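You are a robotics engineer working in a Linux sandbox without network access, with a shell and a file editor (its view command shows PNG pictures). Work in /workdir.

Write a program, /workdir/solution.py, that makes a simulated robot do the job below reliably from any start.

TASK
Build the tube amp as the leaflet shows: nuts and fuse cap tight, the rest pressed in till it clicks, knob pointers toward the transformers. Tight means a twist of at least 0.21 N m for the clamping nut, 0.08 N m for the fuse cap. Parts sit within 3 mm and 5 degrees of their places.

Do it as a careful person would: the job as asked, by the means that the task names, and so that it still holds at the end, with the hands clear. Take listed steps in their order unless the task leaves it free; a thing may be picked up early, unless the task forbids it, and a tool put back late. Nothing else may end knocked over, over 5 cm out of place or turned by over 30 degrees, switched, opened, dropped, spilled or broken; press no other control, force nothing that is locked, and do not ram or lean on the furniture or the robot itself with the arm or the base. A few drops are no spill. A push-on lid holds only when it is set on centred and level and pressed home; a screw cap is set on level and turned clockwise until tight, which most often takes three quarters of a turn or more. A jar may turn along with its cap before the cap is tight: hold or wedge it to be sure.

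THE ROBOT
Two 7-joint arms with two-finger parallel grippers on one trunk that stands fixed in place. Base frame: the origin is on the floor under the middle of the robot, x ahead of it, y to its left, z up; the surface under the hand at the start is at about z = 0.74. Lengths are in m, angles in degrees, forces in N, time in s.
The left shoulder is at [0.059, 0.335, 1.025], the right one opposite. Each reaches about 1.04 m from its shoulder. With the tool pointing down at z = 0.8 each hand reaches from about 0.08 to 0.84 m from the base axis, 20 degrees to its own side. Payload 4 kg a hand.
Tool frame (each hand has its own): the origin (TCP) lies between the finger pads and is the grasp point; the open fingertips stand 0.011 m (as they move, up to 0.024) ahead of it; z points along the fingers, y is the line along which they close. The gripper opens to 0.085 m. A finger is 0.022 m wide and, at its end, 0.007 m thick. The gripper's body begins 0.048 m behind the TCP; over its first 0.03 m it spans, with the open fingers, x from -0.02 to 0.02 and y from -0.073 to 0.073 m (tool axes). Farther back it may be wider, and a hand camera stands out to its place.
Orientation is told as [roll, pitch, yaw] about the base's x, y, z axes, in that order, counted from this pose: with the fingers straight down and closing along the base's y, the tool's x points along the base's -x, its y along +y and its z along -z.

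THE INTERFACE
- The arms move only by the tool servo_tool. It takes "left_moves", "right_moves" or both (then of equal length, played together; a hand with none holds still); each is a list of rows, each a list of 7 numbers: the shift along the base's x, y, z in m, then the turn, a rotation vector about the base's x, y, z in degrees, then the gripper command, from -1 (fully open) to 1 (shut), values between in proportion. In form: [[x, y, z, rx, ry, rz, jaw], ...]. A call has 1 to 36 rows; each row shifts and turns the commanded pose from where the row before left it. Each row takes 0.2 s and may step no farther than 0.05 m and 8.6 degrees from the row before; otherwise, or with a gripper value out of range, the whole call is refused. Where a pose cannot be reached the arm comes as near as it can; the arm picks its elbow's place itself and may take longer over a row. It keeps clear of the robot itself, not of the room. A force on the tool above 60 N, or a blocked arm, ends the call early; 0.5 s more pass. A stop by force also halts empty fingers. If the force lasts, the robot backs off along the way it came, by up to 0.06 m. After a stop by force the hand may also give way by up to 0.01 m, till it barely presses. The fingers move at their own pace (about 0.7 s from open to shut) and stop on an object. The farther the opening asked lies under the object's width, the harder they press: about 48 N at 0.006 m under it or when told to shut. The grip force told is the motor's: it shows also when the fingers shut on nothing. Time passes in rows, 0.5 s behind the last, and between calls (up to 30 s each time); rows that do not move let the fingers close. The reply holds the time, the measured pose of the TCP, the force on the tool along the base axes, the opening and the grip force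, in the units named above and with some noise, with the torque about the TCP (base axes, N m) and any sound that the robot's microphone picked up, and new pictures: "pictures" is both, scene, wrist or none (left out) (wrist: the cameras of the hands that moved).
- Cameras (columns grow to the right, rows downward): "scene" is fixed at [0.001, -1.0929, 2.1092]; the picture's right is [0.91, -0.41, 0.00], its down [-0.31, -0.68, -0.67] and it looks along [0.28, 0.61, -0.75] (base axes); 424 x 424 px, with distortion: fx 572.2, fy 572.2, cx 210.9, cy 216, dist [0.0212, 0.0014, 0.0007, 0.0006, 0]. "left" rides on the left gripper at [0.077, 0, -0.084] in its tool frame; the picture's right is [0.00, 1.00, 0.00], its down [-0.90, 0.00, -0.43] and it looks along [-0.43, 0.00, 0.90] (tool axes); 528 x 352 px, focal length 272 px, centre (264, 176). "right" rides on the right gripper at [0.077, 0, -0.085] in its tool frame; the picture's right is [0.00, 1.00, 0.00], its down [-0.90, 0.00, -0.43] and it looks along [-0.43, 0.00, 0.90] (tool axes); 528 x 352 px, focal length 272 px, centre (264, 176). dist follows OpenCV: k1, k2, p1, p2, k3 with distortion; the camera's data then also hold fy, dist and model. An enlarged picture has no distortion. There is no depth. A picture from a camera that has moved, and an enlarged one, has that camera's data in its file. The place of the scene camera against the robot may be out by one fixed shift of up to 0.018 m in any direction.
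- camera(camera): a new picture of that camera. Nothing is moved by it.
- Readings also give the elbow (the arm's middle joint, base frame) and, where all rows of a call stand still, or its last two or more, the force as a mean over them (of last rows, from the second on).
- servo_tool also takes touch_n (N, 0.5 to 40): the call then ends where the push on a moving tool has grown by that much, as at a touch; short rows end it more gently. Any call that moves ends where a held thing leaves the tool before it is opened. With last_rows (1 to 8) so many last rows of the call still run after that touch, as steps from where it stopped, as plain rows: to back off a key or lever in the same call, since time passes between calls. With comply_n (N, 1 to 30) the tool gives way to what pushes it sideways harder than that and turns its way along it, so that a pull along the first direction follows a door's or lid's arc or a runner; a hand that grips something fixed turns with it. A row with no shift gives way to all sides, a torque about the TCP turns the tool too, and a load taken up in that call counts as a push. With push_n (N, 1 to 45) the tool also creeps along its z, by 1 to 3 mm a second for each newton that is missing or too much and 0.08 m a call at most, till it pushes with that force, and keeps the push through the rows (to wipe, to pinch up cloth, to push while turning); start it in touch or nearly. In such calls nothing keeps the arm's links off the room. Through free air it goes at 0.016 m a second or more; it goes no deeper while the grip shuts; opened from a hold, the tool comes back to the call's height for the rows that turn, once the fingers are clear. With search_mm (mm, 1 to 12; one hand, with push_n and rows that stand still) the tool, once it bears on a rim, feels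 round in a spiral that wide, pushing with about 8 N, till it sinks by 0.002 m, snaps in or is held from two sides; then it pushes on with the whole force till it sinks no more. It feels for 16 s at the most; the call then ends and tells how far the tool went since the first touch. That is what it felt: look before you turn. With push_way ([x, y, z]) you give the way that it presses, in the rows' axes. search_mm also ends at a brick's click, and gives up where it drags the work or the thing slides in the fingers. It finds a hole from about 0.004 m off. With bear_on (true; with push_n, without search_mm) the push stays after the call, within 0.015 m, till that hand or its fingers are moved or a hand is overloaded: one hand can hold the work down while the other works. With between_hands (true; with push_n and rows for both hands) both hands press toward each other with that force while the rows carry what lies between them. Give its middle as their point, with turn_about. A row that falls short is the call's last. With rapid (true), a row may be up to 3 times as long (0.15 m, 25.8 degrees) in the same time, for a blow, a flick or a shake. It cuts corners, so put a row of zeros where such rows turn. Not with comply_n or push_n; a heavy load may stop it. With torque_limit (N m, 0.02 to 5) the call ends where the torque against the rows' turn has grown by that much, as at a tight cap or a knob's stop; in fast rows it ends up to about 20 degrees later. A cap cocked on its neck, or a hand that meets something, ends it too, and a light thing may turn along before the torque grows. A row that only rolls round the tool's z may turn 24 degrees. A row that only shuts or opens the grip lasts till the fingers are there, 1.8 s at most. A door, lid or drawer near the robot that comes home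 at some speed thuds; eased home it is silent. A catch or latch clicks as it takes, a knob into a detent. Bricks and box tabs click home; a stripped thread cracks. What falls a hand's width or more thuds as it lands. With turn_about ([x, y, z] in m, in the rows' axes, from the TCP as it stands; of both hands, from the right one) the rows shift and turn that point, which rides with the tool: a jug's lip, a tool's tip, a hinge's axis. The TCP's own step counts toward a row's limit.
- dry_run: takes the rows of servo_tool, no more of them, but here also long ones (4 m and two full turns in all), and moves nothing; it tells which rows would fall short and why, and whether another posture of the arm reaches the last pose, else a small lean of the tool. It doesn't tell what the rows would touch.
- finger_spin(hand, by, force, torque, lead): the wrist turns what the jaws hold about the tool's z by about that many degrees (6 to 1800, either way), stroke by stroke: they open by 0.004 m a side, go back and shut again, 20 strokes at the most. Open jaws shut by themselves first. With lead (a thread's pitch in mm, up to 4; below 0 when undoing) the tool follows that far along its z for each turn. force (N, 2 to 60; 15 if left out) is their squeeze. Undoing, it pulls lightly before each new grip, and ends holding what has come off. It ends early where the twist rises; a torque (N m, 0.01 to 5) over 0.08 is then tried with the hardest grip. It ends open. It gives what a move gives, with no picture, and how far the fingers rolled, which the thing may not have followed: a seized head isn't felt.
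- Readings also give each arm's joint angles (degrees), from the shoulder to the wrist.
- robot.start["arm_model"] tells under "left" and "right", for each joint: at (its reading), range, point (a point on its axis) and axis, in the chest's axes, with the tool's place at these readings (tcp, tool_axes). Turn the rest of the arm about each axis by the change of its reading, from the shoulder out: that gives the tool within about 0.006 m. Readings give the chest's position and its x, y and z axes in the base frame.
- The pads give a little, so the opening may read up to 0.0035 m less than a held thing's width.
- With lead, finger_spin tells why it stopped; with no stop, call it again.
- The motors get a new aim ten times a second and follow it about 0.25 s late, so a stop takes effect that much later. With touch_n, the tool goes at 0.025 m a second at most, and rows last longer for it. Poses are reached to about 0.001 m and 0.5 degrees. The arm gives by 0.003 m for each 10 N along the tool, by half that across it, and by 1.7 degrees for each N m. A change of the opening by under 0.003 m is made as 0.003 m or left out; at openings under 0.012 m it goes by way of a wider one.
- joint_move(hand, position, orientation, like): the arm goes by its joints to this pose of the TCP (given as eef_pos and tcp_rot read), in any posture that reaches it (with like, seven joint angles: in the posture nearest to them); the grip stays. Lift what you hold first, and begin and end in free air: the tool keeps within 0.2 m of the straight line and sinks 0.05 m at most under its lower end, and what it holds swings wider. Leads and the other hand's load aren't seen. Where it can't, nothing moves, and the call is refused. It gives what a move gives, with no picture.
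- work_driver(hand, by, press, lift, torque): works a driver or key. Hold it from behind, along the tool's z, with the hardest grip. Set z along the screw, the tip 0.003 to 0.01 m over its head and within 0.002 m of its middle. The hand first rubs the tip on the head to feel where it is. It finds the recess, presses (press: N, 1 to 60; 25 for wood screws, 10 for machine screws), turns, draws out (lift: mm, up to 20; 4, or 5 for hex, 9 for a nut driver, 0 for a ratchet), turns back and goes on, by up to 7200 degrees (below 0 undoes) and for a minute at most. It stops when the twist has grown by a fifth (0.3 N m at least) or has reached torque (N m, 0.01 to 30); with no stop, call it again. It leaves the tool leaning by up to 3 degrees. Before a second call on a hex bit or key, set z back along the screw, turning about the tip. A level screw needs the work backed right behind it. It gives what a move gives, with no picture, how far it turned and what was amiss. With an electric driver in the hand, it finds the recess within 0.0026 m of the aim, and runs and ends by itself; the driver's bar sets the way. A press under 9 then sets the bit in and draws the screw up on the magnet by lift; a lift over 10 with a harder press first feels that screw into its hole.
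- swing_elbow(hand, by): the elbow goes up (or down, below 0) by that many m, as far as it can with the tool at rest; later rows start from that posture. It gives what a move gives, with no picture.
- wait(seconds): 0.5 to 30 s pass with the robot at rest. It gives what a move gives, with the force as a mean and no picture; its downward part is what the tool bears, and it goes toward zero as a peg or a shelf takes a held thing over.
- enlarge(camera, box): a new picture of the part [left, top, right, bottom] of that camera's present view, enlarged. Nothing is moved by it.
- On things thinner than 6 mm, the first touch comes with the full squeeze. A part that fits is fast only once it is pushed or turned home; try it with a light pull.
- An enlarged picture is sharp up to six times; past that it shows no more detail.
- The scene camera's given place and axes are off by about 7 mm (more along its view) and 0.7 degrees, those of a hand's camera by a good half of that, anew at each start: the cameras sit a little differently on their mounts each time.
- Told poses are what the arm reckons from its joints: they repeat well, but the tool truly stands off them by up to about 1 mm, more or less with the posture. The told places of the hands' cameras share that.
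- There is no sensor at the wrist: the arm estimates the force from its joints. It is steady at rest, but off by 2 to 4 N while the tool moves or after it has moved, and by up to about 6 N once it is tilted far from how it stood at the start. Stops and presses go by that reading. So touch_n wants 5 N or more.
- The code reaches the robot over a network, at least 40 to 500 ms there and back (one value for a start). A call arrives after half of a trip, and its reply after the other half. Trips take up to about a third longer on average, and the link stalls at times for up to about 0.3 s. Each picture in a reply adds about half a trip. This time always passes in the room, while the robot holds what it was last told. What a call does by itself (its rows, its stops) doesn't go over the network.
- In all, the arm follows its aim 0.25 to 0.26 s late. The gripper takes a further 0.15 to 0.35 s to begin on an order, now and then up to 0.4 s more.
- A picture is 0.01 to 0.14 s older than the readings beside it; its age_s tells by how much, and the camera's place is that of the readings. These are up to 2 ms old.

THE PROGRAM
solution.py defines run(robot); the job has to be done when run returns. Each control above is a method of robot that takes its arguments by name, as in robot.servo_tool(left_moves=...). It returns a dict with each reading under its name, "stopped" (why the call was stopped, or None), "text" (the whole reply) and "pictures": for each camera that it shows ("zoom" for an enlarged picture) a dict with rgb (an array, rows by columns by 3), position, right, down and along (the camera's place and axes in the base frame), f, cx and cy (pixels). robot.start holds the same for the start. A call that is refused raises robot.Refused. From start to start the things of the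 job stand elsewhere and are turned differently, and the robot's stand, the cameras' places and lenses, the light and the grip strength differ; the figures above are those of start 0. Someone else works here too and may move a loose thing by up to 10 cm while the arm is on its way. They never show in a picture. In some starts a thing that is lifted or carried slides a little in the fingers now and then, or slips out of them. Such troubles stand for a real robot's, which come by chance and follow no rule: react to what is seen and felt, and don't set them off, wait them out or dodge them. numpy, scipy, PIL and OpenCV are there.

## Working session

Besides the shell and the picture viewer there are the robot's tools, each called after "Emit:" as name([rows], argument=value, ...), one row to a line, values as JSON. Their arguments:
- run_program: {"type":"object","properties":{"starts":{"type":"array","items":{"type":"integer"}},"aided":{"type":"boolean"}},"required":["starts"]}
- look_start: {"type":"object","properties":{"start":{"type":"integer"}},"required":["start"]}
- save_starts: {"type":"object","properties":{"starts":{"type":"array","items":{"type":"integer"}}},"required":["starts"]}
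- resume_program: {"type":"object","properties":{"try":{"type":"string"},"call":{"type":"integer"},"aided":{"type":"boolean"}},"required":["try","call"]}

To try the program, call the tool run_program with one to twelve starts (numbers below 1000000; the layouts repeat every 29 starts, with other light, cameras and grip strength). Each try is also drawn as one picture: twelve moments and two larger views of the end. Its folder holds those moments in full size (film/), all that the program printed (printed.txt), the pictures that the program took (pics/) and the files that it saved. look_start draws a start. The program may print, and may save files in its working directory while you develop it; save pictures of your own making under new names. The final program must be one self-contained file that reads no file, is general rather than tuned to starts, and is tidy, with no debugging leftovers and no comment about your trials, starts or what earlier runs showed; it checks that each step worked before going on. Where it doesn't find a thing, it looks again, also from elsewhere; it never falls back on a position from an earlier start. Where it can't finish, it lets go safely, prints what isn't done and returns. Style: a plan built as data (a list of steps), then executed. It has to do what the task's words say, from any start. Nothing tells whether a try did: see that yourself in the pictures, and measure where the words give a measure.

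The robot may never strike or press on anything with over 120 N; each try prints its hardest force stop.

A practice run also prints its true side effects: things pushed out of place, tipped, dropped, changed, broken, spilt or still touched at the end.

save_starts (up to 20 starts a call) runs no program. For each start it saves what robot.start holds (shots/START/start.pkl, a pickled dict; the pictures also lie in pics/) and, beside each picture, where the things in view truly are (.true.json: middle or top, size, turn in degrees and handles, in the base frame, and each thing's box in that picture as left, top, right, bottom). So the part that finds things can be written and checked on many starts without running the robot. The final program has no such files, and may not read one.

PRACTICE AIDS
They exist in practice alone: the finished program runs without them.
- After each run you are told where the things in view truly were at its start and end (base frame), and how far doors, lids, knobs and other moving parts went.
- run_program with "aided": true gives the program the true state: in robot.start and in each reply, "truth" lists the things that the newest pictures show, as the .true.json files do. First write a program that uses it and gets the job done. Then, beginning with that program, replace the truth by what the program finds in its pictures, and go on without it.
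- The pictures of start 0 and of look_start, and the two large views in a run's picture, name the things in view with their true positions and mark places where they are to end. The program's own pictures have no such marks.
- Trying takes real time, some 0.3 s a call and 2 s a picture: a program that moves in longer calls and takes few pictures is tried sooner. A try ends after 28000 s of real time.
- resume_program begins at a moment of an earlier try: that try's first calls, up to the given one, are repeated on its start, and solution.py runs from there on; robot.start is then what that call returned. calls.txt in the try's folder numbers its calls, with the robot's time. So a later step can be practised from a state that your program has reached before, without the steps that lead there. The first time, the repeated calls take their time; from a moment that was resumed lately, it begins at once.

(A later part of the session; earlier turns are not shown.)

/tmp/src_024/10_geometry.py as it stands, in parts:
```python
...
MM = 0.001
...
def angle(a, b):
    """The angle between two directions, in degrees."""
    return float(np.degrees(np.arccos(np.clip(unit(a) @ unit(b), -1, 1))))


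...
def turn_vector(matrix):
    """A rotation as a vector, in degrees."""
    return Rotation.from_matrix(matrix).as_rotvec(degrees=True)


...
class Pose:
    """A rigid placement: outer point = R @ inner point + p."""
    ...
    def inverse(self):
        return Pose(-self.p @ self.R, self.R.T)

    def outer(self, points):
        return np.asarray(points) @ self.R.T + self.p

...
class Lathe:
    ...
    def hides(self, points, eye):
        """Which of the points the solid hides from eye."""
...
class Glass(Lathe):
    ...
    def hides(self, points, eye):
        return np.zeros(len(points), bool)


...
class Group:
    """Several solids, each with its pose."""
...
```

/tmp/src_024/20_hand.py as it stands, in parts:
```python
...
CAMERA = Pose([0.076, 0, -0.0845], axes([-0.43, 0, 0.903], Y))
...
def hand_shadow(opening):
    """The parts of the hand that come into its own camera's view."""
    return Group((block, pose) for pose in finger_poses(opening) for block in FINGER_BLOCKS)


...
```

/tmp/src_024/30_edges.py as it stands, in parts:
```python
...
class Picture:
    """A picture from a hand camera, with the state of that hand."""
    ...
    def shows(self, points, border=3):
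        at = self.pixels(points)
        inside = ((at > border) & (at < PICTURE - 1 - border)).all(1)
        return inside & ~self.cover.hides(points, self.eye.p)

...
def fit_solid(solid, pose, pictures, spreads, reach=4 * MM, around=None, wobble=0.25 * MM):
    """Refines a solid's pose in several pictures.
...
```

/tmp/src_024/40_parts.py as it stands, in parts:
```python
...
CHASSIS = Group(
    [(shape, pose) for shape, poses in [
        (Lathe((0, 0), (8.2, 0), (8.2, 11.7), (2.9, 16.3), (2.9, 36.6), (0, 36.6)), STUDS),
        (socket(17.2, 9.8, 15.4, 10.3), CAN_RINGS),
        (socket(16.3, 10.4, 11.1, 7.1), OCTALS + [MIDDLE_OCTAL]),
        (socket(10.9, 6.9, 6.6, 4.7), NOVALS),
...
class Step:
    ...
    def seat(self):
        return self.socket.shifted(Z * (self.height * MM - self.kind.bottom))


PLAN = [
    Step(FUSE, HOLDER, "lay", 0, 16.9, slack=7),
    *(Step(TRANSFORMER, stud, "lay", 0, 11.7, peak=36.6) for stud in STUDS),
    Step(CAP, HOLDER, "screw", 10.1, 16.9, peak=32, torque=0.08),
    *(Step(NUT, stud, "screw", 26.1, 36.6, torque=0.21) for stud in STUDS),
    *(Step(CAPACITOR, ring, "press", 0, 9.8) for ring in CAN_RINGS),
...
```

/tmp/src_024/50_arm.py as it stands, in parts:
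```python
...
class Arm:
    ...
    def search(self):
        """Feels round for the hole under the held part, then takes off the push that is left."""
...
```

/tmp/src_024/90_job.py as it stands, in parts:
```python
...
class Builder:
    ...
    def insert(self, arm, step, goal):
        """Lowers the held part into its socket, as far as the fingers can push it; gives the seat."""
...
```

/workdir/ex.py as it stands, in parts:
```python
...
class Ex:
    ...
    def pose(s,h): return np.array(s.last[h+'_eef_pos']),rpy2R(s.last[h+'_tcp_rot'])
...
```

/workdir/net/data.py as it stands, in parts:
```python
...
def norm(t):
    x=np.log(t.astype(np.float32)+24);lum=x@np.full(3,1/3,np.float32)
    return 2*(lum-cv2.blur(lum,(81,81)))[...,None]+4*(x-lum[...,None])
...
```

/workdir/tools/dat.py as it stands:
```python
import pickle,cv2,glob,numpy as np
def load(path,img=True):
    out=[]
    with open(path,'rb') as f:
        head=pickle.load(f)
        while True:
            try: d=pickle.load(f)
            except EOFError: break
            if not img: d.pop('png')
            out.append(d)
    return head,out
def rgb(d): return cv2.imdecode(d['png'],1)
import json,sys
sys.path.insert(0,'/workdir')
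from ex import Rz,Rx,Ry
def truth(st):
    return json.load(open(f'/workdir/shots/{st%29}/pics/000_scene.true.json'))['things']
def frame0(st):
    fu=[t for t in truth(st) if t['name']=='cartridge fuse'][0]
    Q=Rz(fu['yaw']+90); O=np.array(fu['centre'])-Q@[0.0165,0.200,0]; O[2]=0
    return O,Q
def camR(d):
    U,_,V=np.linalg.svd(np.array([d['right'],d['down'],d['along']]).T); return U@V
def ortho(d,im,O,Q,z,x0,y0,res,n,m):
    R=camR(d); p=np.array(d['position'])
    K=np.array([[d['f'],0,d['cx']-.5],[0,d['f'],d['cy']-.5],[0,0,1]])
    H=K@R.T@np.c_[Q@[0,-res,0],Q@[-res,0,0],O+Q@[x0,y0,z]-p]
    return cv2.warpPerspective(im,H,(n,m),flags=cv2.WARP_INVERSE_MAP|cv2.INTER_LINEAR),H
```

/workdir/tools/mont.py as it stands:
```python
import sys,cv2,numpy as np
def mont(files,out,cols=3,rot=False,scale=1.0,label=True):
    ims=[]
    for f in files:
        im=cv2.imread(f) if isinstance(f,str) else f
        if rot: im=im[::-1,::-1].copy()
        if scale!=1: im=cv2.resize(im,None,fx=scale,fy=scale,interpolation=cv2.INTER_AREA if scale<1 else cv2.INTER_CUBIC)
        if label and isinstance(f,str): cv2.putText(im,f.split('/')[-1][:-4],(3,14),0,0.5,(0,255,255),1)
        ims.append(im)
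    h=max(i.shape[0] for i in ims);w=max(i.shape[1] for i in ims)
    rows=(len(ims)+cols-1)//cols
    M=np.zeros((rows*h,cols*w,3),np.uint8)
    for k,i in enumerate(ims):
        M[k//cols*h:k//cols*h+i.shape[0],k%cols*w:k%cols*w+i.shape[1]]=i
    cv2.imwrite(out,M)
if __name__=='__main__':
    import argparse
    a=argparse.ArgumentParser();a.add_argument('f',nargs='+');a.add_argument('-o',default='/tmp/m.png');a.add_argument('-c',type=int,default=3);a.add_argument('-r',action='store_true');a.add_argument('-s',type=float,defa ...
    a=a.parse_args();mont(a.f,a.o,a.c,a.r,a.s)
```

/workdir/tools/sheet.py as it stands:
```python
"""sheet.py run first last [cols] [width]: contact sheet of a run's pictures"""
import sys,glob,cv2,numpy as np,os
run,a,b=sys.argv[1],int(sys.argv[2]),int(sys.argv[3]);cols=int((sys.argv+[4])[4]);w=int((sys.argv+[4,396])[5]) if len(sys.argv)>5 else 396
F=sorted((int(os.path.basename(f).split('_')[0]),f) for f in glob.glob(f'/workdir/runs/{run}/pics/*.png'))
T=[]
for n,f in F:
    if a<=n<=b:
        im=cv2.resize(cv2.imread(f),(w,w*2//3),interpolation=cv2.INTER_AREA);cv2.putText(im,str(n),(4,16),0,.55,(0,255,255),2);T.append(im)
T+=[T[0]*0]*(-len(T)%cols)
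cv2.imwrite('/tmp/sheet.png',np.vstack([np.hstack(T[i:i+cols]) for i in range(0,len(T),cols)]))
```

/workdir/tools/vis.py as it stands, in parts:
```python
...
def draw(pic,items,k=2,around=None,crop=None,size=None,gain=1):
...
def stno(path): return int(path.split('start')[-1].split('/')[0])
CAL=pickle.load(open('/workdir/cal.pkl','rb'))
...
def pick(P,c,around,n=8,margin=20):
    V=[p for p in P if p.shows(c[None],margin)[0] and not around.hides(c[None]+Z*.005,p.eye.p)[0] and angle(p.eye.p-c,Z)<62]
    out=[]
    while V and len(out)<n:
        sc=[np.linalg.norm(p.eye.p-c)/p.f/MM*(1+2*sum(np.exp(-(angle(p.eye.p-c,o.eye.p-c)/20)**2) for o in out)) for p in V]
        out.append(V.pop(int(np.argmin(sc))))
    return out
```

```bash
cd /workdir && sed -n 1,400p dev.py | grep -n -A32 "def audit"; grep -n -A22 "^def pick" tools/*.py dev.py | head -50; sed -n 560,680p runs/024_start1028/calls.txt | tr '\n' ';'; nproc
```

```text
92:def audit(b):
93-    B_=b.bench;P=[];arm=B_.active;c=B_.frame.p+.02*sol.Z
94-    for y in(-.07,.07):
95-        own=[]
96-        for k in range(3): b.lookout.stand_by(c+y*sol.Y,[.27,.32],own,[arm]);own.append(arm.photo(c+y*sol.Y,.17))
97-        P+=own
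98-    for p in B_.mounted:
99-        if p.kind in(sol.FUSE,sol.SMALL_TUBE): continue
100-        f=sol.fit_part(p.kind,p.pose,P,sol.Group([(o.kind.body,o.pose) for o in B_.mounted if o is not p]),rough=False);o=p.pose.inverse()@f.pose
101-        log(f'  audit {p.kind.name}',(o.p*1e3).round(1),f'tilt {sol.angle(o.z,sol.Z):.1f} spin {sol.turn_vector(o.R)[2]:.1f} sup {f.support:.2f}')
102-def run(robot,resume=None,steps=None):
103-    install();robot=Proxy(robot)
104-    try:
105-        if resume is None and steps is None: return sol.run(robot)
106-        b=sol.Builder(robot)
107-        if resume: restore(b.bench,resume)
108-        else: b.prepare()
109-        for i in steps:
110-            try: b.do(sol.PLAN[i])
111-            except Exception:
112-                log(traceback.format_exc());sol.print('FAILED',i,sol.PLAN[i].kind.name);b.leave(sol.PLAN[i]);return
113-        if 18 in steps: audit(b)
114-        b.leave(sol.PLAN[-1])
115-    except OutOfTime: builtins.print('FAILED: real time limit')
116-    except BaseException: log(traceback.format_exc());raise
117-    finally: log(f'END call {N[0]} t {T[0]:.0f} cpu {time.process_time():.0f} real {time.time()-T0:.0f} snaps',B[0].bench.heard('snap'),B[0].bench.heard('pop'));state('end')
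118-def drag_test():
119-    def do(s,step):
120-        part=s.lookout.inspect([p for p in s.bench.loose if p.kind is step.kind][0]);p0=part.pose
121-        m=sol.Planner(s.bench,part,step).nudge(70)
122-        if not m: return log('DRAG none')
123-        s.nudge(m);part=s.lookout.inspect(part);log('DRAG',step.kind.name,(m.goal.p-p0.p)*1e3,part and (part.pose.p-p0.p)*1e3,part and part.pose.turned(p0))
124-    sol.Builder.do=do
tools/label0.py:6:def pick(P,c,around,n=8,margin=20):
tools/label0.py-7-    V=[p for p in P if p.shows(c[None],margin)[0] and not around.hides(c[None]+Z*.005,p.eye.p)[0] and angle(p.eye.p-c,Z)<62]
tools/label0.py-8-    out=[]
tools/label0.py-9-    while V and len(out)<n:
tools/label0.py-10-        sc=[np.linalg.norm(p.eye.p-c)/p.f/MM*(1+2*sum(np.exp(-(angle(p.eye.p-c,o.eye.p-c)/20)**2) for o in out)) for p in V]
tools/label0.py-11-        out.append(V.pop(int(np.argmin(sc))))
tools/label0.py-12-    return out
tools/label0.py-13-def dirv(az,tilt): return turn(Z,az)@turn(Y,tilt)@X*0+turn(Z,az)@turn(Y,tilt)@Z
tools/label0.py-14-if __name__=='__main__':
tools/label0.py-15-  M={k:build(*v) for k,v in PARTS.items()}; L={}
tools/label0.py-16-  for path in list(CAL)[int(sys.argv[1])::2]:
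tools/label0.py-17-    st=stno(path);P=run_pics(path);C=CAL[path][0];around=Group([(CH,C)]);items=[]
tools/label0.py-18-    for t in dat.truth(st):
tools/label0.py-19-        k=NAME[t['name']];c=np.array(t['centre']);ti=t.get('tilt',0)
tools/label0.py-20-        if k=='cap': continue
tools/label0.py-21-        if ti<3: H=[Pose(c,turn(Z,t['yaw']+a)) for a in ((0,90,180,270) if k=='knob' else (0,))]
tools/label0.py-22-        elif abs(ti-90)<16: H=[Pose(c,axes(dirv(t['yaw']+a,ti),Z)) for a in (90,-90)]
tools/label0.py-23-        else: H=[Pose(c,axes(dirv(a,ti),Z)) for a in range(0,360,30)]
tools/label0.py-24-        items.append((k,H,[.7,.7,.7]+([1,1,2] if ti<3 else [4,3,.1] if abs(ti-90)<16 else [8,3,.1]),t))
tools/label0.py-25-    for k,c in extra(st,C).items():
tools/label0.py-26-        q=C.inner(c); floor=.752 if -.192<q[0]<.133 and abs(q[1])<.362 else .74; at=lambda h:np.r_[c[:2],floor+h*MM]
tools/label0.py-27-        if k=='link':
tools/label0.py-28-            H=[Pose(at(6)-dirv(a,90)*.005,axes(dirv(a,90),Z)) for a in range(0,360,20)] if st not in(0,18) else [Pose(at(16),axes(-Z,dirv(a,90))) for a in range(0,180,20)]
--
tools/vis.py:48:def pick(P,c,around,n=8,margin=20):
tools/vis.py-49-    V=[p for p in P if p.shows(c[None],margin)[0] and not around.hides(c[None]+Z*.005,p.eye.p)[0] and angle(p.eye.p-c,Z)<62]
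tools/vis.py-50-    out=[]
tools/vis.py-51-    while V and len(out)<n:
tools/vis.py-52-        sc=[np.linalg.norm(p.eye.p-c)/p.f/MM*(1+2*sum(np.exp(-(angle(p.eye.p-c,o.eye.p-c)/20)**2) for o in out)) for p in V]
tools/vis.py-53-        out.append(V.pop(int(np.argmin(sc))))
tools/vis.py-54-    return out
560 1578.4 s wait;561 1578.7 s enlarge;562 1581.4 s joint_move;563 1583.0 s servo_tool;564 1584.7 s servo_tool;565 1587.2 s servo_tool;566 1589.0 s servo_tool;567 1590.3 s wait;568 1592.0 s servo_tool;569 1593.7 s servo_tool;570 1595.4 s servo_tool;571 1597.8 s servo_tool;572 1599.3 s servo_tool;573 1600.6 s wait;574 1602.3 s servo_tool;575 1604.2 s joint_move;576 1606.8 s joint_move;577 1608.2 s wait;578 1608.7 s enlarge;579 1615.8 s joint_move;580 1617.2 s wait;581 1617.6 s enlarge;582 1630.3 s joint_move;583 1631.8 s servo_tool;584 1632.3 s enlarge;585 1634.5 s servo_tool;586 1637.6 s servo_tool;587 1639.1 s servo_tool;588 1640.5 s wait;589 1642.7 s servo_tool;590 1644.2 s servo_tool;591 1655.6 s joint_move;592 1657.0 s wait;593 1657.4 s enlarge;594 1660.7 s servo_tool;595 1662.8 s servo_tool;596 1664.3 s servo_tool;597 1665.7 s wait;598 1667.8 s servo_tool;599 1669.6 s joint_move;600 1671.0 s wait;601 1671.3 s enlarge;602 1676.7 s joint_move;603 1678.1 s wait;604 1678.5 s enlarge;605 1683.1 s joint_move;606 1684.8 s servo_tool;607 1685.2 s enlarge;608 1687.3 s servo_tool;609 1690.4 s servo_tool;610 1692.1 s servo_tool;611 1693.5 s wait;612 1695.7 s servo_tool;613 1697.2 s servo_tool;614 1702.0 s joint_move;615 1706.6 s joint_move;616 1709.1 s servo_tool;617 1709.5 s enlarge;618 1711.0 s enlarge;619 1713.6 s servo_tool;620 1715.8 s servo_tool;621 1717.7 s servo_tool;622 1719.4 s servo_tool;623 1720.7 s servo_tool;624 1722.1 s wait;625 1724.4 s servo_tool;626 1725.9 s wait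;627 1726.3 s enlarge;628 1729.4 s joint_move;629 1730.8 s wait;630 1731.3 s enlarge;631 1733.5 s joint_move;632 1735.3 s servo_tool;633 1737.0 s servo_tool;634 1738.9 s servo_tool;635 1740.8 s servo_tool;636 1742.7 s servo_tool;637 1744.8 s servo_tool;638 1746.1 s servo_tool;639 1748.5 s joint_move;640 1749.9 s wait;641 1750.3 s enlarge;642 1755.4 s joint_move;643 1756.7 s wait;644 1757.1 s enlarge;645 1760.9 s joint_move;646 1762.6 s servo_tool;647 1763.0 s enlarge;648 1765.2 s servo_tool;649 1768.3 s servo_tool;650 1770.0 s servo_tool;651 1771.4 s wait;652 1773.5 s servo_tool;653 1775.1 s servo_tool;654 1782.0 s joint_move;655 1784.5 s servo_tool;656 1784.9 s enlarge;657 1786.4 s enlarge;658 1789.0 s servo_tool;659 1790.8 s servo_tool;660 1792.5 s servo_tool;661 1794.1 s servo_tool;662 1795.6 s servo_tool;663 1797.1 s wait;664 1799.4 s servo_tool;665 1800.8 s wait;666 1801.2 s enlarge;667 1804.1 s joint_move;668 1805.5 s wait;669 1806.0 s enlarge;670 1809.1 s joint_move;671 1810.8 s servo_tool;672 1812.5 s servo_tool;673 1814.5 s servo_tool;674 1816.2 s servo_tool;675 1817.9 s servo_tool;676 1819.6 s servo_tool;677 1821.7 s servo_tool;678 1823.0 s servo_tool;679 1826.7 s joint_move;680 1832.0 s joint_move;2
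```

```bash
cd /workdir && cat > tools/audit.py <<'EOF'
"""audit.py batch [plan indices]: final offsets of mounted parts from a self-contained run's own pictures"""
from vis import *
import os
np.set_printoptions(precision=1,suppress=True,linewidth=200)
FR={stno(p)%29:c[0] for p,c in CAL.items()}
def load(run):
    C=FR[stno(run)%29];out=[]
    F=sorted((int(os.path.basename(f).split('_')[0]),f) for f in glob.glob(f'/workdir/runs/{run}/pics/*.png'))
    last=F[-1][0]
    for n,f in F:
        if n<.45*last: continue
        d=json.load(open(f[:-3]+'json'));d['rgb']=cv2.imread(f)[...,::-1].copy()
        p=Picture(d,'x',Pose(),.03,Pose());tool=p.told@CAMERA.inverse()
        p.tool=tool;p.cover=Group([(hand_shadow(o),tool) for o in(.02,.04)]);p.n=n
        g=C.outer(np.array([(x,y,0) for x in(-.06,0,.06) for y in np.linspace(-.12,.12,7)]))
        if p.shows(g).sum()<3 or angle(p.eye.p-C.p,Z)>70: continue
        ar=Group([(s.kind.body,C@s.seat) for s in PLAN[:12]])
        fit=fit_solid(CHASSIS,C,[p],[3,3,4,.2,.2,.2],7*MM,ar,wobble=.01*MM)
        fit=fit_solid(CHASSIS,fit.pose,[p],[1,1,2,.1,.1,.1],2*MM,ar,wobble=.01*MM)
        if fit.support<.33 or fit.points<100: continue
        p.eye=C@fit.pose.inverse()@p.eye;p.sup=fit.support;out.append(p)
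    return C,out,last
if __name__=='__main__':
  rows=[]
  for d in sorted(glob.glob(f'/workdir/runs/{sys.argv[1]}*')):
    run=d.split('/')[-1];C,P,last=load(run)
    for i in map(int,sys.argv[2].split(',')):
        s=PLAN[i];seat=C@s.seat;ar=Group([(CHASSIS,C)]+[(o.kind.body,C@o.seat) for j,o in enumerate(PLAN[:max(12,i)]) if j!=i and not(i in(14,15) and j==i-2)]);V=[]
        for p in P:
            pts=seat.outer(s.kind.skin[:,:3]);pts=pts[pts[:,2]>seat.p[2]]
            if p.n<last*(1-.052*(18-i)+.03) or (p.shows(pts)&~ar.hides(pts,p.eye.p)).mean()<.7: continue
            f=fit_solid(s.kind.look,seat,[p],[1,1,1,3,3,2 if s.kind.symmetry else .01],4*MM,ar)
            if f.support>.33: V.append((f.support,p))
        V=[p for _,p in sorted(V,key=lambda v:-v[0])[:12]]
        V=pick(V,seat.p,Group([(CHASSIS,C)]),6,3)
        if len(V)<2: print(run[-4:],i,s.kind.name,'no views');continue
        f=fit_solid(s.kind.look,seat,V,[2,2,2,5,5,3 if s.kind.symmetry else .01],4*MM,ar,wobble=.3*MM)
        f=fit_solid(s.kind.look,f.pose,V,[1,1,1,5,5,3 if s.kind.symmetry else .01],2*MM,ar,wobble=.3*MM);o=seat.inverse()@f.pose
        print(run[-4:],i,s.kind.name,[p.n for p in V],o.p*1e3,turn_vector(o.R),f'tilt {angle(o.z,Z):.1f} off {np.linalg.norm(o.p)*1e3:.1f} sup {f.support:.2f}',flush=True)
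        rows.append(np.hstack([draw(p,[(s.kind.look,seat)],crop=(seat.p+.003*Z,s.kind.body.reach+.006),size=240,around=ar) for p in (V*3)[:6]]))
  cv2.imwrite('/tmp/a.png',np.vstack(rows[:5]))
EOF
cd tools && export OMP_NUM_THREADS=1 OPENBLAS_NUM_THREADS=1 && time python3 audit.py 024_start1028 6,7,8,9
```

```text
1028 6 can capacitor [462, 479, 482] [ 0.2 -0.6  4.1] [ 1.9  0.4 -0. ] tilt 2.0 off 4.1 sup 0.60
1028 7 can capacitor no views
1028 8 lamp jewel [1008, 815, 783, 550, 916, 686] [ 0.1  0.  -0.1] [0.8 0.2 0. ] tilt 0.9 off 0.1 sup 0.73
1028 9 bridging link [979, 618, 916, 729, 615, 978] [ 0.1 -0.   0.7] [-0.2  0.5  0.2] tilt 0.6 off 0.7 sup 0.51
real	0m4.773s
user	0m4.404s
sys	0m0.128s
```

View /tmp/a.png

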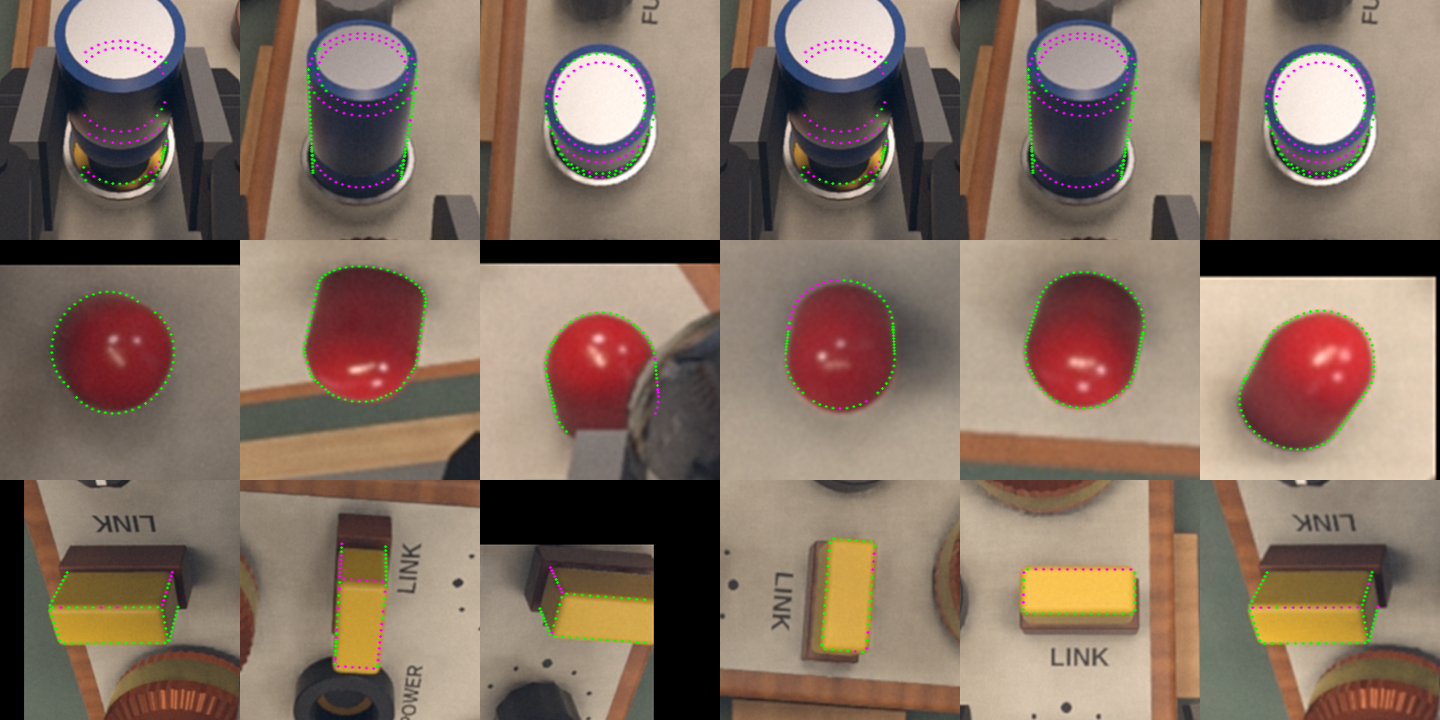

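```bash
cd /workdir && python3 tools/sheet.py 024_start1028 380 520 6 264; sed -n 385,500p runs/024_start1028/calls.txt | tr '\n' ';'
```

```text
385 1176.2 s wait;386 1176.7 s enlarge;387 1179.6 s joint_move;388 1181.0 s wait;389 1181.5 s enlarge;390 1185.8 s joint_move;391 1187.3 s wait;392 1187.7 s enlarge;393 1193.1 s joint_move;394 1197.3 s joint_move;395 1201.5 s joint_move;396 1203.0 s servo_tool;397 1203.4 s enlarge;398 1205.5 s servo_tool;399 1208.8 s servo_tool;400 1210.3 s servo_tool;401 1211.8 s wait;402 1213.9 s servo_tool;403 1215.5 s servo_tool;404 1217.9 s joint_move;405 1220.4 s joint_move;406 1223.0 s joint_move;407 1225.7 s joint_move;408 1228.2 s servo_tool;409 1228.6 s enlarge;410 1230.0 s enlarge;411 1232.5 s servo_tool;412 1234.4 s servo_tool;413 1236.3 s servo_tool;414 1238.0 s servo_tool;415 1255.5 s servo_tool;416 1257.7 s servo_tool;417 1259.0 s servo_tool;418 1261.0 s servo_tool;419 1262.9 s servo_tool;420 1265.0 s servo_tool;421 1267.7 s servo_tool;422 1269.2 s servo_tool;423 1270.6 s wait;424 1272.9 s servo_tool;425 1274.3 s wait;426 1274.7 s enlarge;427 1278.8 s joint_move;428 1280.2 s wait;429 1280.6 s enlarge;430 1283.9 s joint_move;431 1285.4 s servo_tool;432 1287.2 s servo_tool;433 1289.1 s servo_tool;434 1291.0 s servo_tool;435 1292.9 s servo_tool;436 1295.0 s servo_tool;437 1296.4 s servo_tool;438 1301.0 s joint_move;439 1304.8 s joint_move;440 1306.3 s wait;441 1306.8 s enlarge;442 1310.8 s joint_move;443 1312.3 s wait;444 1312.7 s enlarge;445 1319.5 s joint_move;446 1321.1 s servo_tool;447 1321.6 s enlarge;448 1323.5 s servo_tool;449 1326.6 s servo_tool;450 1328.4 s servo_tool;451 1329.9 s wait;452 1332.0 s servo_tool;453 1333.5 s servo_tool;454 1337.7 s joint_move;455 1342.6 s joint_move;456 1345.2 s servo_tool;457 1345.6 s enlarge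;458 1347.1 s enlarge;459 1349.6 s servo_tool;460 1351.4 s servo_tool;461 1353.3 s servo_tool;462 1355.2 s servo_tool;463 1357.2 s servo_tool;464 1358.8 s servo_tool;465 1361.3 s servo_tool;466 1363.2 s servo_tool;467 1364.6 s wait;468 1366.9 s servo_tool;469 1369.5 s servo_tool;470 1372.1 s joint_move;471 1373.5 s wait;472 1374.0 s enlarge;473 1379.3 s joint_move;474 1380.7 s wait;475 1381.1 s enlarge;476 1385.9 s joint_move;477 1387.4 s servo_tool;478 1387.9 s enlarge;479 1390.0 s servo_tool;480 1393.1 s servo_tool;481 1394.7 s servo_tool;482 1396.0 s wait;483 1398.2 s servo_tool;484 1399.8 s servo_tool;485 1402.4 s joint_move;486 1405.0 s servo_tool;487 1405.4 s enlarge;488 1406.5 s enlarge;489 1409.1 s servo_tool;490 1410.8 s servo_tool;491 1412.3 s servo_tool;492 1413.7 s wait;493 1416.1 s servo_tool;494 1417.5 s wait;495 1417.9 s enlarge;496 1420.6 s joint_move;497 1422.0 s wait;498 1422.4 s enlarge;499 1425.5 s joint_move;500 1427.2 s servo_tool;
```

View /tmp/sheet.png

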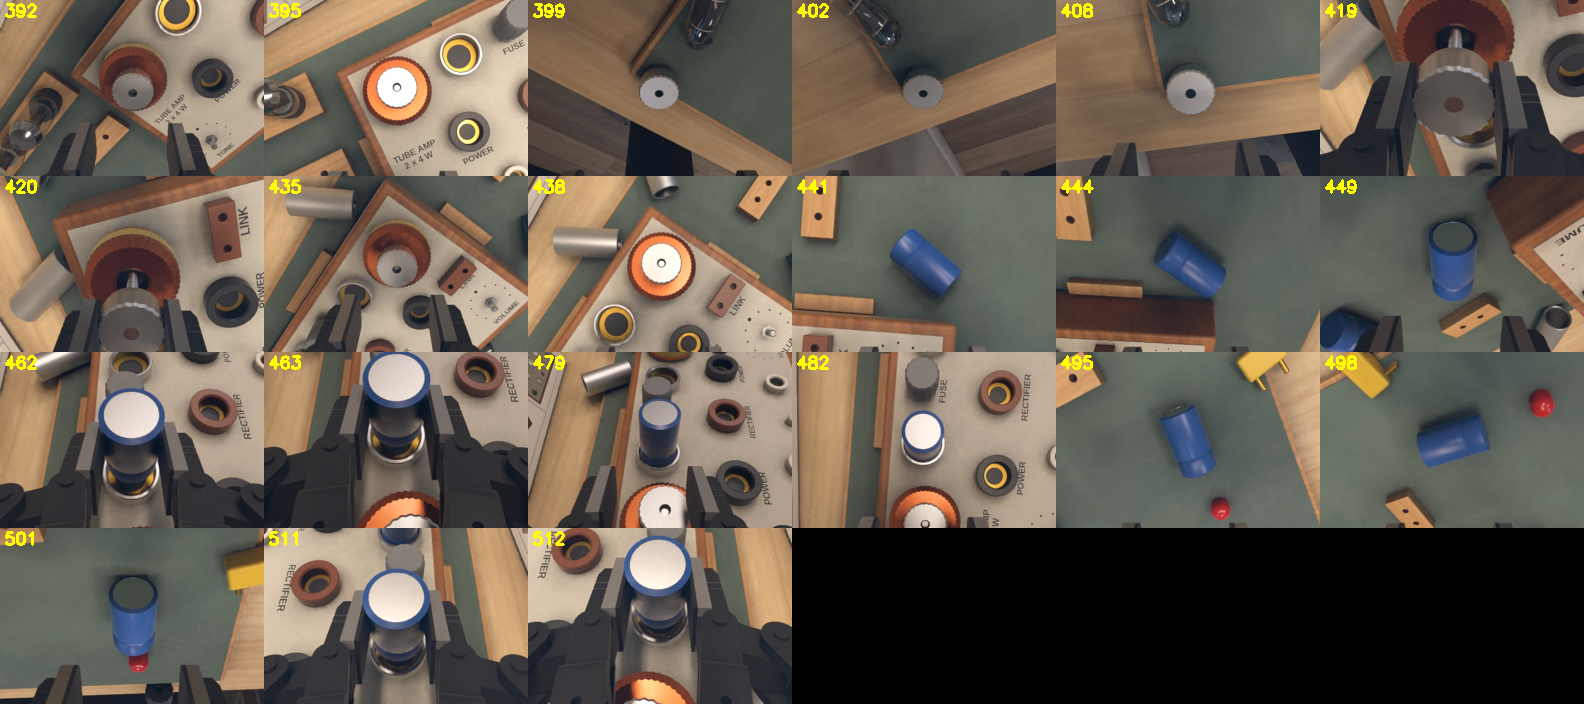

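```bash
cd /workdir/tools && export OMP_NUM_THREADS=1 OPENBLAS_NUM_THREADS=1 && cat > /tmp/c.py <<'EOF'
import sys;sys.path.insert(0,'/workdir/tools')
from audit import *
run,i,after=sys.argv[1],int(sys.argv[2]),int(sys.argv[3])
C,P,last=load(run);s=PLAN[i];seat=C@s.seat
V=[p for p in P if p.n>after and p.shows(seat.outer(s.kind.skin[:,:3])).mean()>.3]
print([p.n for p in V])
ar=Group([(CHASSIS,C)]+[(o.kind.body,C@o.seat) for j,o in enumerate(PLAN[:12]) if j!=i])
f=fit_solid(s.kind.look,seat,V,[2,2,2,5,5,.01],5*MM,ar,wobble=.3*MM)
f=fit_solid(s.kind.look,f.pose,V,[1,1,1,5,5,.01],2*MM,ar,wobble=.3*MM);o=seat.inverse()@f.pose
print(o.p*1e3,turn_vector(o.R),angle(o.z,Z),f.support,seat.p*1e3,f.pose.p*1e3)
T=[draw(p,[(s.kind.look,f.pose)],crop=(seat.p+.003*Z,.034),size=300,around=ar) for p in V[:15]]
T+=[T[0]*0]*(-len(T)%5)
cv2.imwrite('/tmp/a.png',np.vstack([np.hstack(T[k:k+5]) for k in range(0,len(T),5)]))
EOF
python3 /tmp/c.py 024_start1028 7 520
```

```text
[615, 618, 855, 871, 978, 1007, 1008]
[0.1 1.4 1.3] [-3.5 -0.6  0. ] 3.5854598422110118 0.5318451964238875 [ 606.6 -166.9  824.5] [ 606.9 -165.6  825.9]
```

View /tmp/a.png

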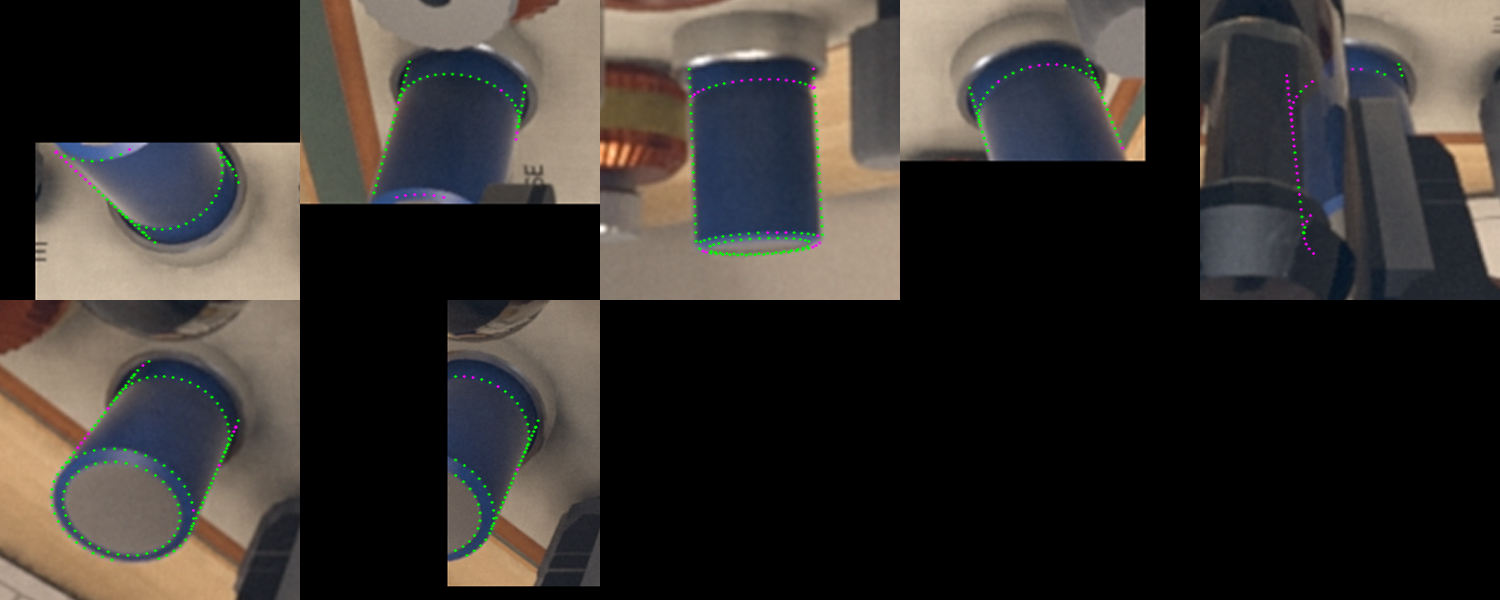

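```bash
cd /workdir/tools && export OMP_NUM_THREADS=1 OPENBLAS_NUM_THREADS=1 && sed -i 's/p.n<last\*(1-.052\*(18-i)+.03) or (p.shows(pts)&~ar.hides(pts,p.eye.p)).mean()<.7/p.n<last*max(.6,1-.042*(18-i)+.03) or (p.shows(pts)\&~ar.hides(pts,p.eye.p)).mean()<.45/' audit.py && grep -n "p.n<last" audit.py && time python3 audit.py 024 1,2,3,4,5,6,7,8,9,10,11,14,15,16 > /tmp/audit24.txt; python3 - <<'EOF'
import re
T={}
for l in open('/tmp/audit24.txt'):
    r,i=l.split()[:2];m=re.search(r'tilt (\S+) off (\S+) sup (\S+)',l)
    T.setdefault(r,[]).append(f'{i}:'+(f'{m[1]}/{m[2]}' if m else '  -    '))
for r,v in T.items(): print(r,' '.join(v))
EOF
grep -E " (9|10|11) " /tmp/audit24.txt | awk '$2==9' | cut -c1-150
```

```text
31:            if p.n<last*max(.6,1-.042*(18-i)+.03) or (p.shows(pts)&~ar.hides(pts,p.eye.p)).mean()<.45: continue
1021 1:  -     2:  -     3:  -     4:  -     5:0.2/0.3 6:  -     7:1.0/0.3 8:0.6/0.3 9:1.6/1.5 10:0.1/1.2 11:0.2/0.4 14:0.8/2.4 15:1.1/1.1 16:  -    
1022 1:  -     2:  -     3:0.3/0.2 4:  -     5:0.2/0.2 6:  -     7:0.2/0.6 8:1.1/0.4 9:1.9/1.1 10:  -     11:  -     14:0.3/0.6 15:  -     16:  -    
1023 1:  -     2:  -     3:  -     4:0.4/0.2 5:  -     6:  -     7:  -     8:0.4/0.1 9:6.4/2.0 10:0.4/1.5 11:0.6/1.5 14:  -     15:  -     16:  -    
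1024 1:  -     2:  -     3:  -     4:  -     5:0.3/0.1 6:  -     7:0.6/0.5 8:0.5/0.2 9:0.7/1.0 10:0.5/0.4 11:  -     14:  -     15:  -     16:  -    
1025 1:  -     2:  -     3:0.2/0.2 4:  -     5:  -     6:  -     7:1.1/0.5 8:0.4/0.1 9:3.3/0.7 10:  -     11:0.3/0.3 14:0.2/0.3 15:0.5/0.4 16:  -    
1026 1:  -     2:  -     3:  -     4:  -     5:0.2/0.1 6:  -     7:  -     8:0.2/0.2 9:7.0/1.5 10:  -     11:0.4/0.5 14:  -     15:1.8/1.8 16:  -    
1027 1:  -     2:  -     3:  -     4:  -     5:0.2/0.4 6:  -     7:  -     8:0.4/0.1 9:2.1/1.2 10:0.2/0.6 11:0.2/0.9 14:2.2/0.8 15:1.9/1.0 16:  -    
1028 1:  -     2:  -     3:  -     4:  -     5:0.3/0.1 6:  -     7:  -     8:1.0/0.2 9:0.6/0.5 10:  -     11:0.2/0.1 14:0.6/0.9 15:0.9/0.8 16:  -    
1029 1:  -     2:  -     3:  -     4:  -     5:0.3/0.3 6:  -     7:  -     8:0.8/0.3 9:1.4/1.3 10:0.3/0.2 11:0.3/0.3 14:0.2/0.4 15:  -     16:  -    
1030 1:  -     2:  -     3:  -     4:  -     5:0.4/0.3 6:  -     7:  -     8:2.4/0.2 9:1.6/0.8 10:0.7/0.5 11:0.4/0.3 14:  -     15:0.2/0.2 16:  -    
1031 1:  -     2:  -     3:  -     4:  -     5:  -     6:  -     7:  -     8:0.3/0.2 9:2.5/0.9 10:  -     11:0.6/0.4 14:  -     15:  -     16:  -    
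1021 9 bridging link [1007, 775, 699, 702, 947, 846] [-0.1  0.   1.5] [-1.5 -0.7  0.4] tilt 1.6 off 1.5 sup 0.56
1022 9 bridging link [687, 754, 699, 696] [-0.1  0.4  1. ] [ 1.6 -1.1  0.4] tilt 1.9 off 1.1 sup 0.54
1023 9 bridging link [761, 901, 764] [ 1.1 -0.2  1.6] [-0.4 -6.4 -0. ] tilt 6.4 off 2.0 sup 0.60
1024 9 bridging link [700, 890, 713, 710] [-0.2 -0.   1. ] [ 0.6  0.4 -0.5] tilt 0.7 off 1.0 sup 0.58
1025 9 bridging link [1160, 777, 864, 780, 889, 892] [ 0.4 -0.1  0.6] [ 0.7 -3.2  0.2] tilt 3.3 off 0.7 sup 0.56
1026 9 bridging link [688, 703, 938, 700, 988, 937] [1.4 0.  0.6] [ 2.4 -6.6 -0.4] tilt 7.0 off 1.5 sup 0.50
1027 9 bridging link [993, 767, 673, 1022, 676, 992] [ 0.2 -0.1  1.2] [-0.7 -1.9  0.6] tilt 2.1 off 1.2 sup 0.57
1028 9 bridging link [979, 916, 729, 726, 978] [-0.  -0.1  0.5] [-0.2  0.5 -0. ] tilt 0.6 off 0.5 sup 0.54
1029 9 bridging link [660, 673, 670, 930] [-0.3  0.1  1.3] [-0.9 -1.  -0.1] tilt 1.4 off 1.3 sup 0.57
1030 9 bridging link [1025, 756, 744, 750, 759, 747] [ 0.1 -0.3  0.7] [-0.7 -1.5 -0.8] tilt 1.6 off 0.8 sup 0.55
1031 9 bridging link [703, 935, 706, 934] [ 0.2 -0.3  0.8] [-0.7 -2.4  0.5] tilt 2.5 off 0.9 sup 0.55
real	0m53.787s
user	0m51.704s
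sys	0m0.403s
```

```bash
cd /workdir && ls runs/024_start1027/film && python3 - <<'EOF'
import cv2,glob,numpy as np
T=[]
for d in sorted(glob.glob('/workdir/runs/024_*')):
    im=cv2.imread(d+'/film.png')
    F=sorted(glob.glob(d+'/film/*'))
    print(d,[f.split('/')[-1] for f in F[-4:]],cv2.imread(F[-1]).shape)
EOF
```

```text
00_0s.png
01_53s.png
02_113s.png
03_183s.png
04_290s.png
05_449s.png
06_778s.png
07_1018s.png
08_1272s.png
09_1566s.png
10_1929s.png
11_2260s.png
/workdir/runs/024_start1021 ['08_1347s.png', '09_1657s.png', '10_2054s.png', '11_2502s.png'] (400, 640, 3)
/workdir/runs/024_start1022 ['08_1145s.png', '09_1412s.png', '10_1650s.png', '11_1978s.png'] (400, 640, 3)
/workdir/runs/024_start1023 ['08_1306s.png', '09_1611s.png', '10_1884s.png', '11_2220s.png'] (400, 640, 3)
/workdir/runs/024_start1024 ['08_1171s.png', '09_1461s.png', '10_1707s.png', '11_2024s.png'] (400, 640, 3)
/workdir/runs/024_start1025 ['08_1417s.png', '09_1836s.png', '10_2258s.png', '11_2657s.png'] (400, 640, 3)
/workdir/runs/024_start1026 ['08_1206s.png', '09_1483s.png', '10_1753s.png', '11_2071s.png'] (400, 640, 3)
/workdir/runs/024_start1027 ['08_1272s.png', '09_1566s.png', '10_1929s.png', '11_2260s.png'] (400, 640, 3)
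/workdir/runs/024_start1028 ['08_1361s.png', '09_1677s.png', '10_2075s.png', '11_2445s.png'] (400, 640, 3)
/workdir/runs/024_start1029 ['08_1109s.png', '09_1364s.png', '10_1594s.png', '11_1931s.png'] (400, 640, 3)
/workdir/runs/024_start1030 ['08_1354s.png', '09_1665s.png', '10_2050s.png', '11_2481s.png'] (400, 640, 3)
/workdir/runs/024_start1031 ['08_1164s.png', '09_1447s.png', '10_1690s.png', '11_2030s.png'] (400, 640, 3)
```

```bash
cd /workdir/tools && export OMP_NUM_THREADS=1 OPENBLAS_NUM_THREADS=1 && python3 audit.py '024_start102[3456]' 9
```

```text
1023 9 bridging link [761, 901, 764] [ 1.1 -0.2  1.6] [-0.4 -6.4 -0. ] tilt 6.4 off 2.0 sup 0.60
1024 9 bridging link [700, 890, 713, 710] [-0.2 -0.   1. ] [ 0.6  0.4 -0.5] tilt 0.7 off 1.0 sup 0.58
1025 9 bridging link [1160, 777, 864, 780, 889, 892] [ 0.4 -0.1  0.6] [ 0.7 -3.2  0.2] tilt 3.3 off 0.7 sup 0.56
1026 9 bridging link [688, 703, 938, 700, 988, 937] [1.4 0.  0.6] [ 2.4 -6.6 -0.4] tilt 7.0 off 1.5 sup 0.50
```

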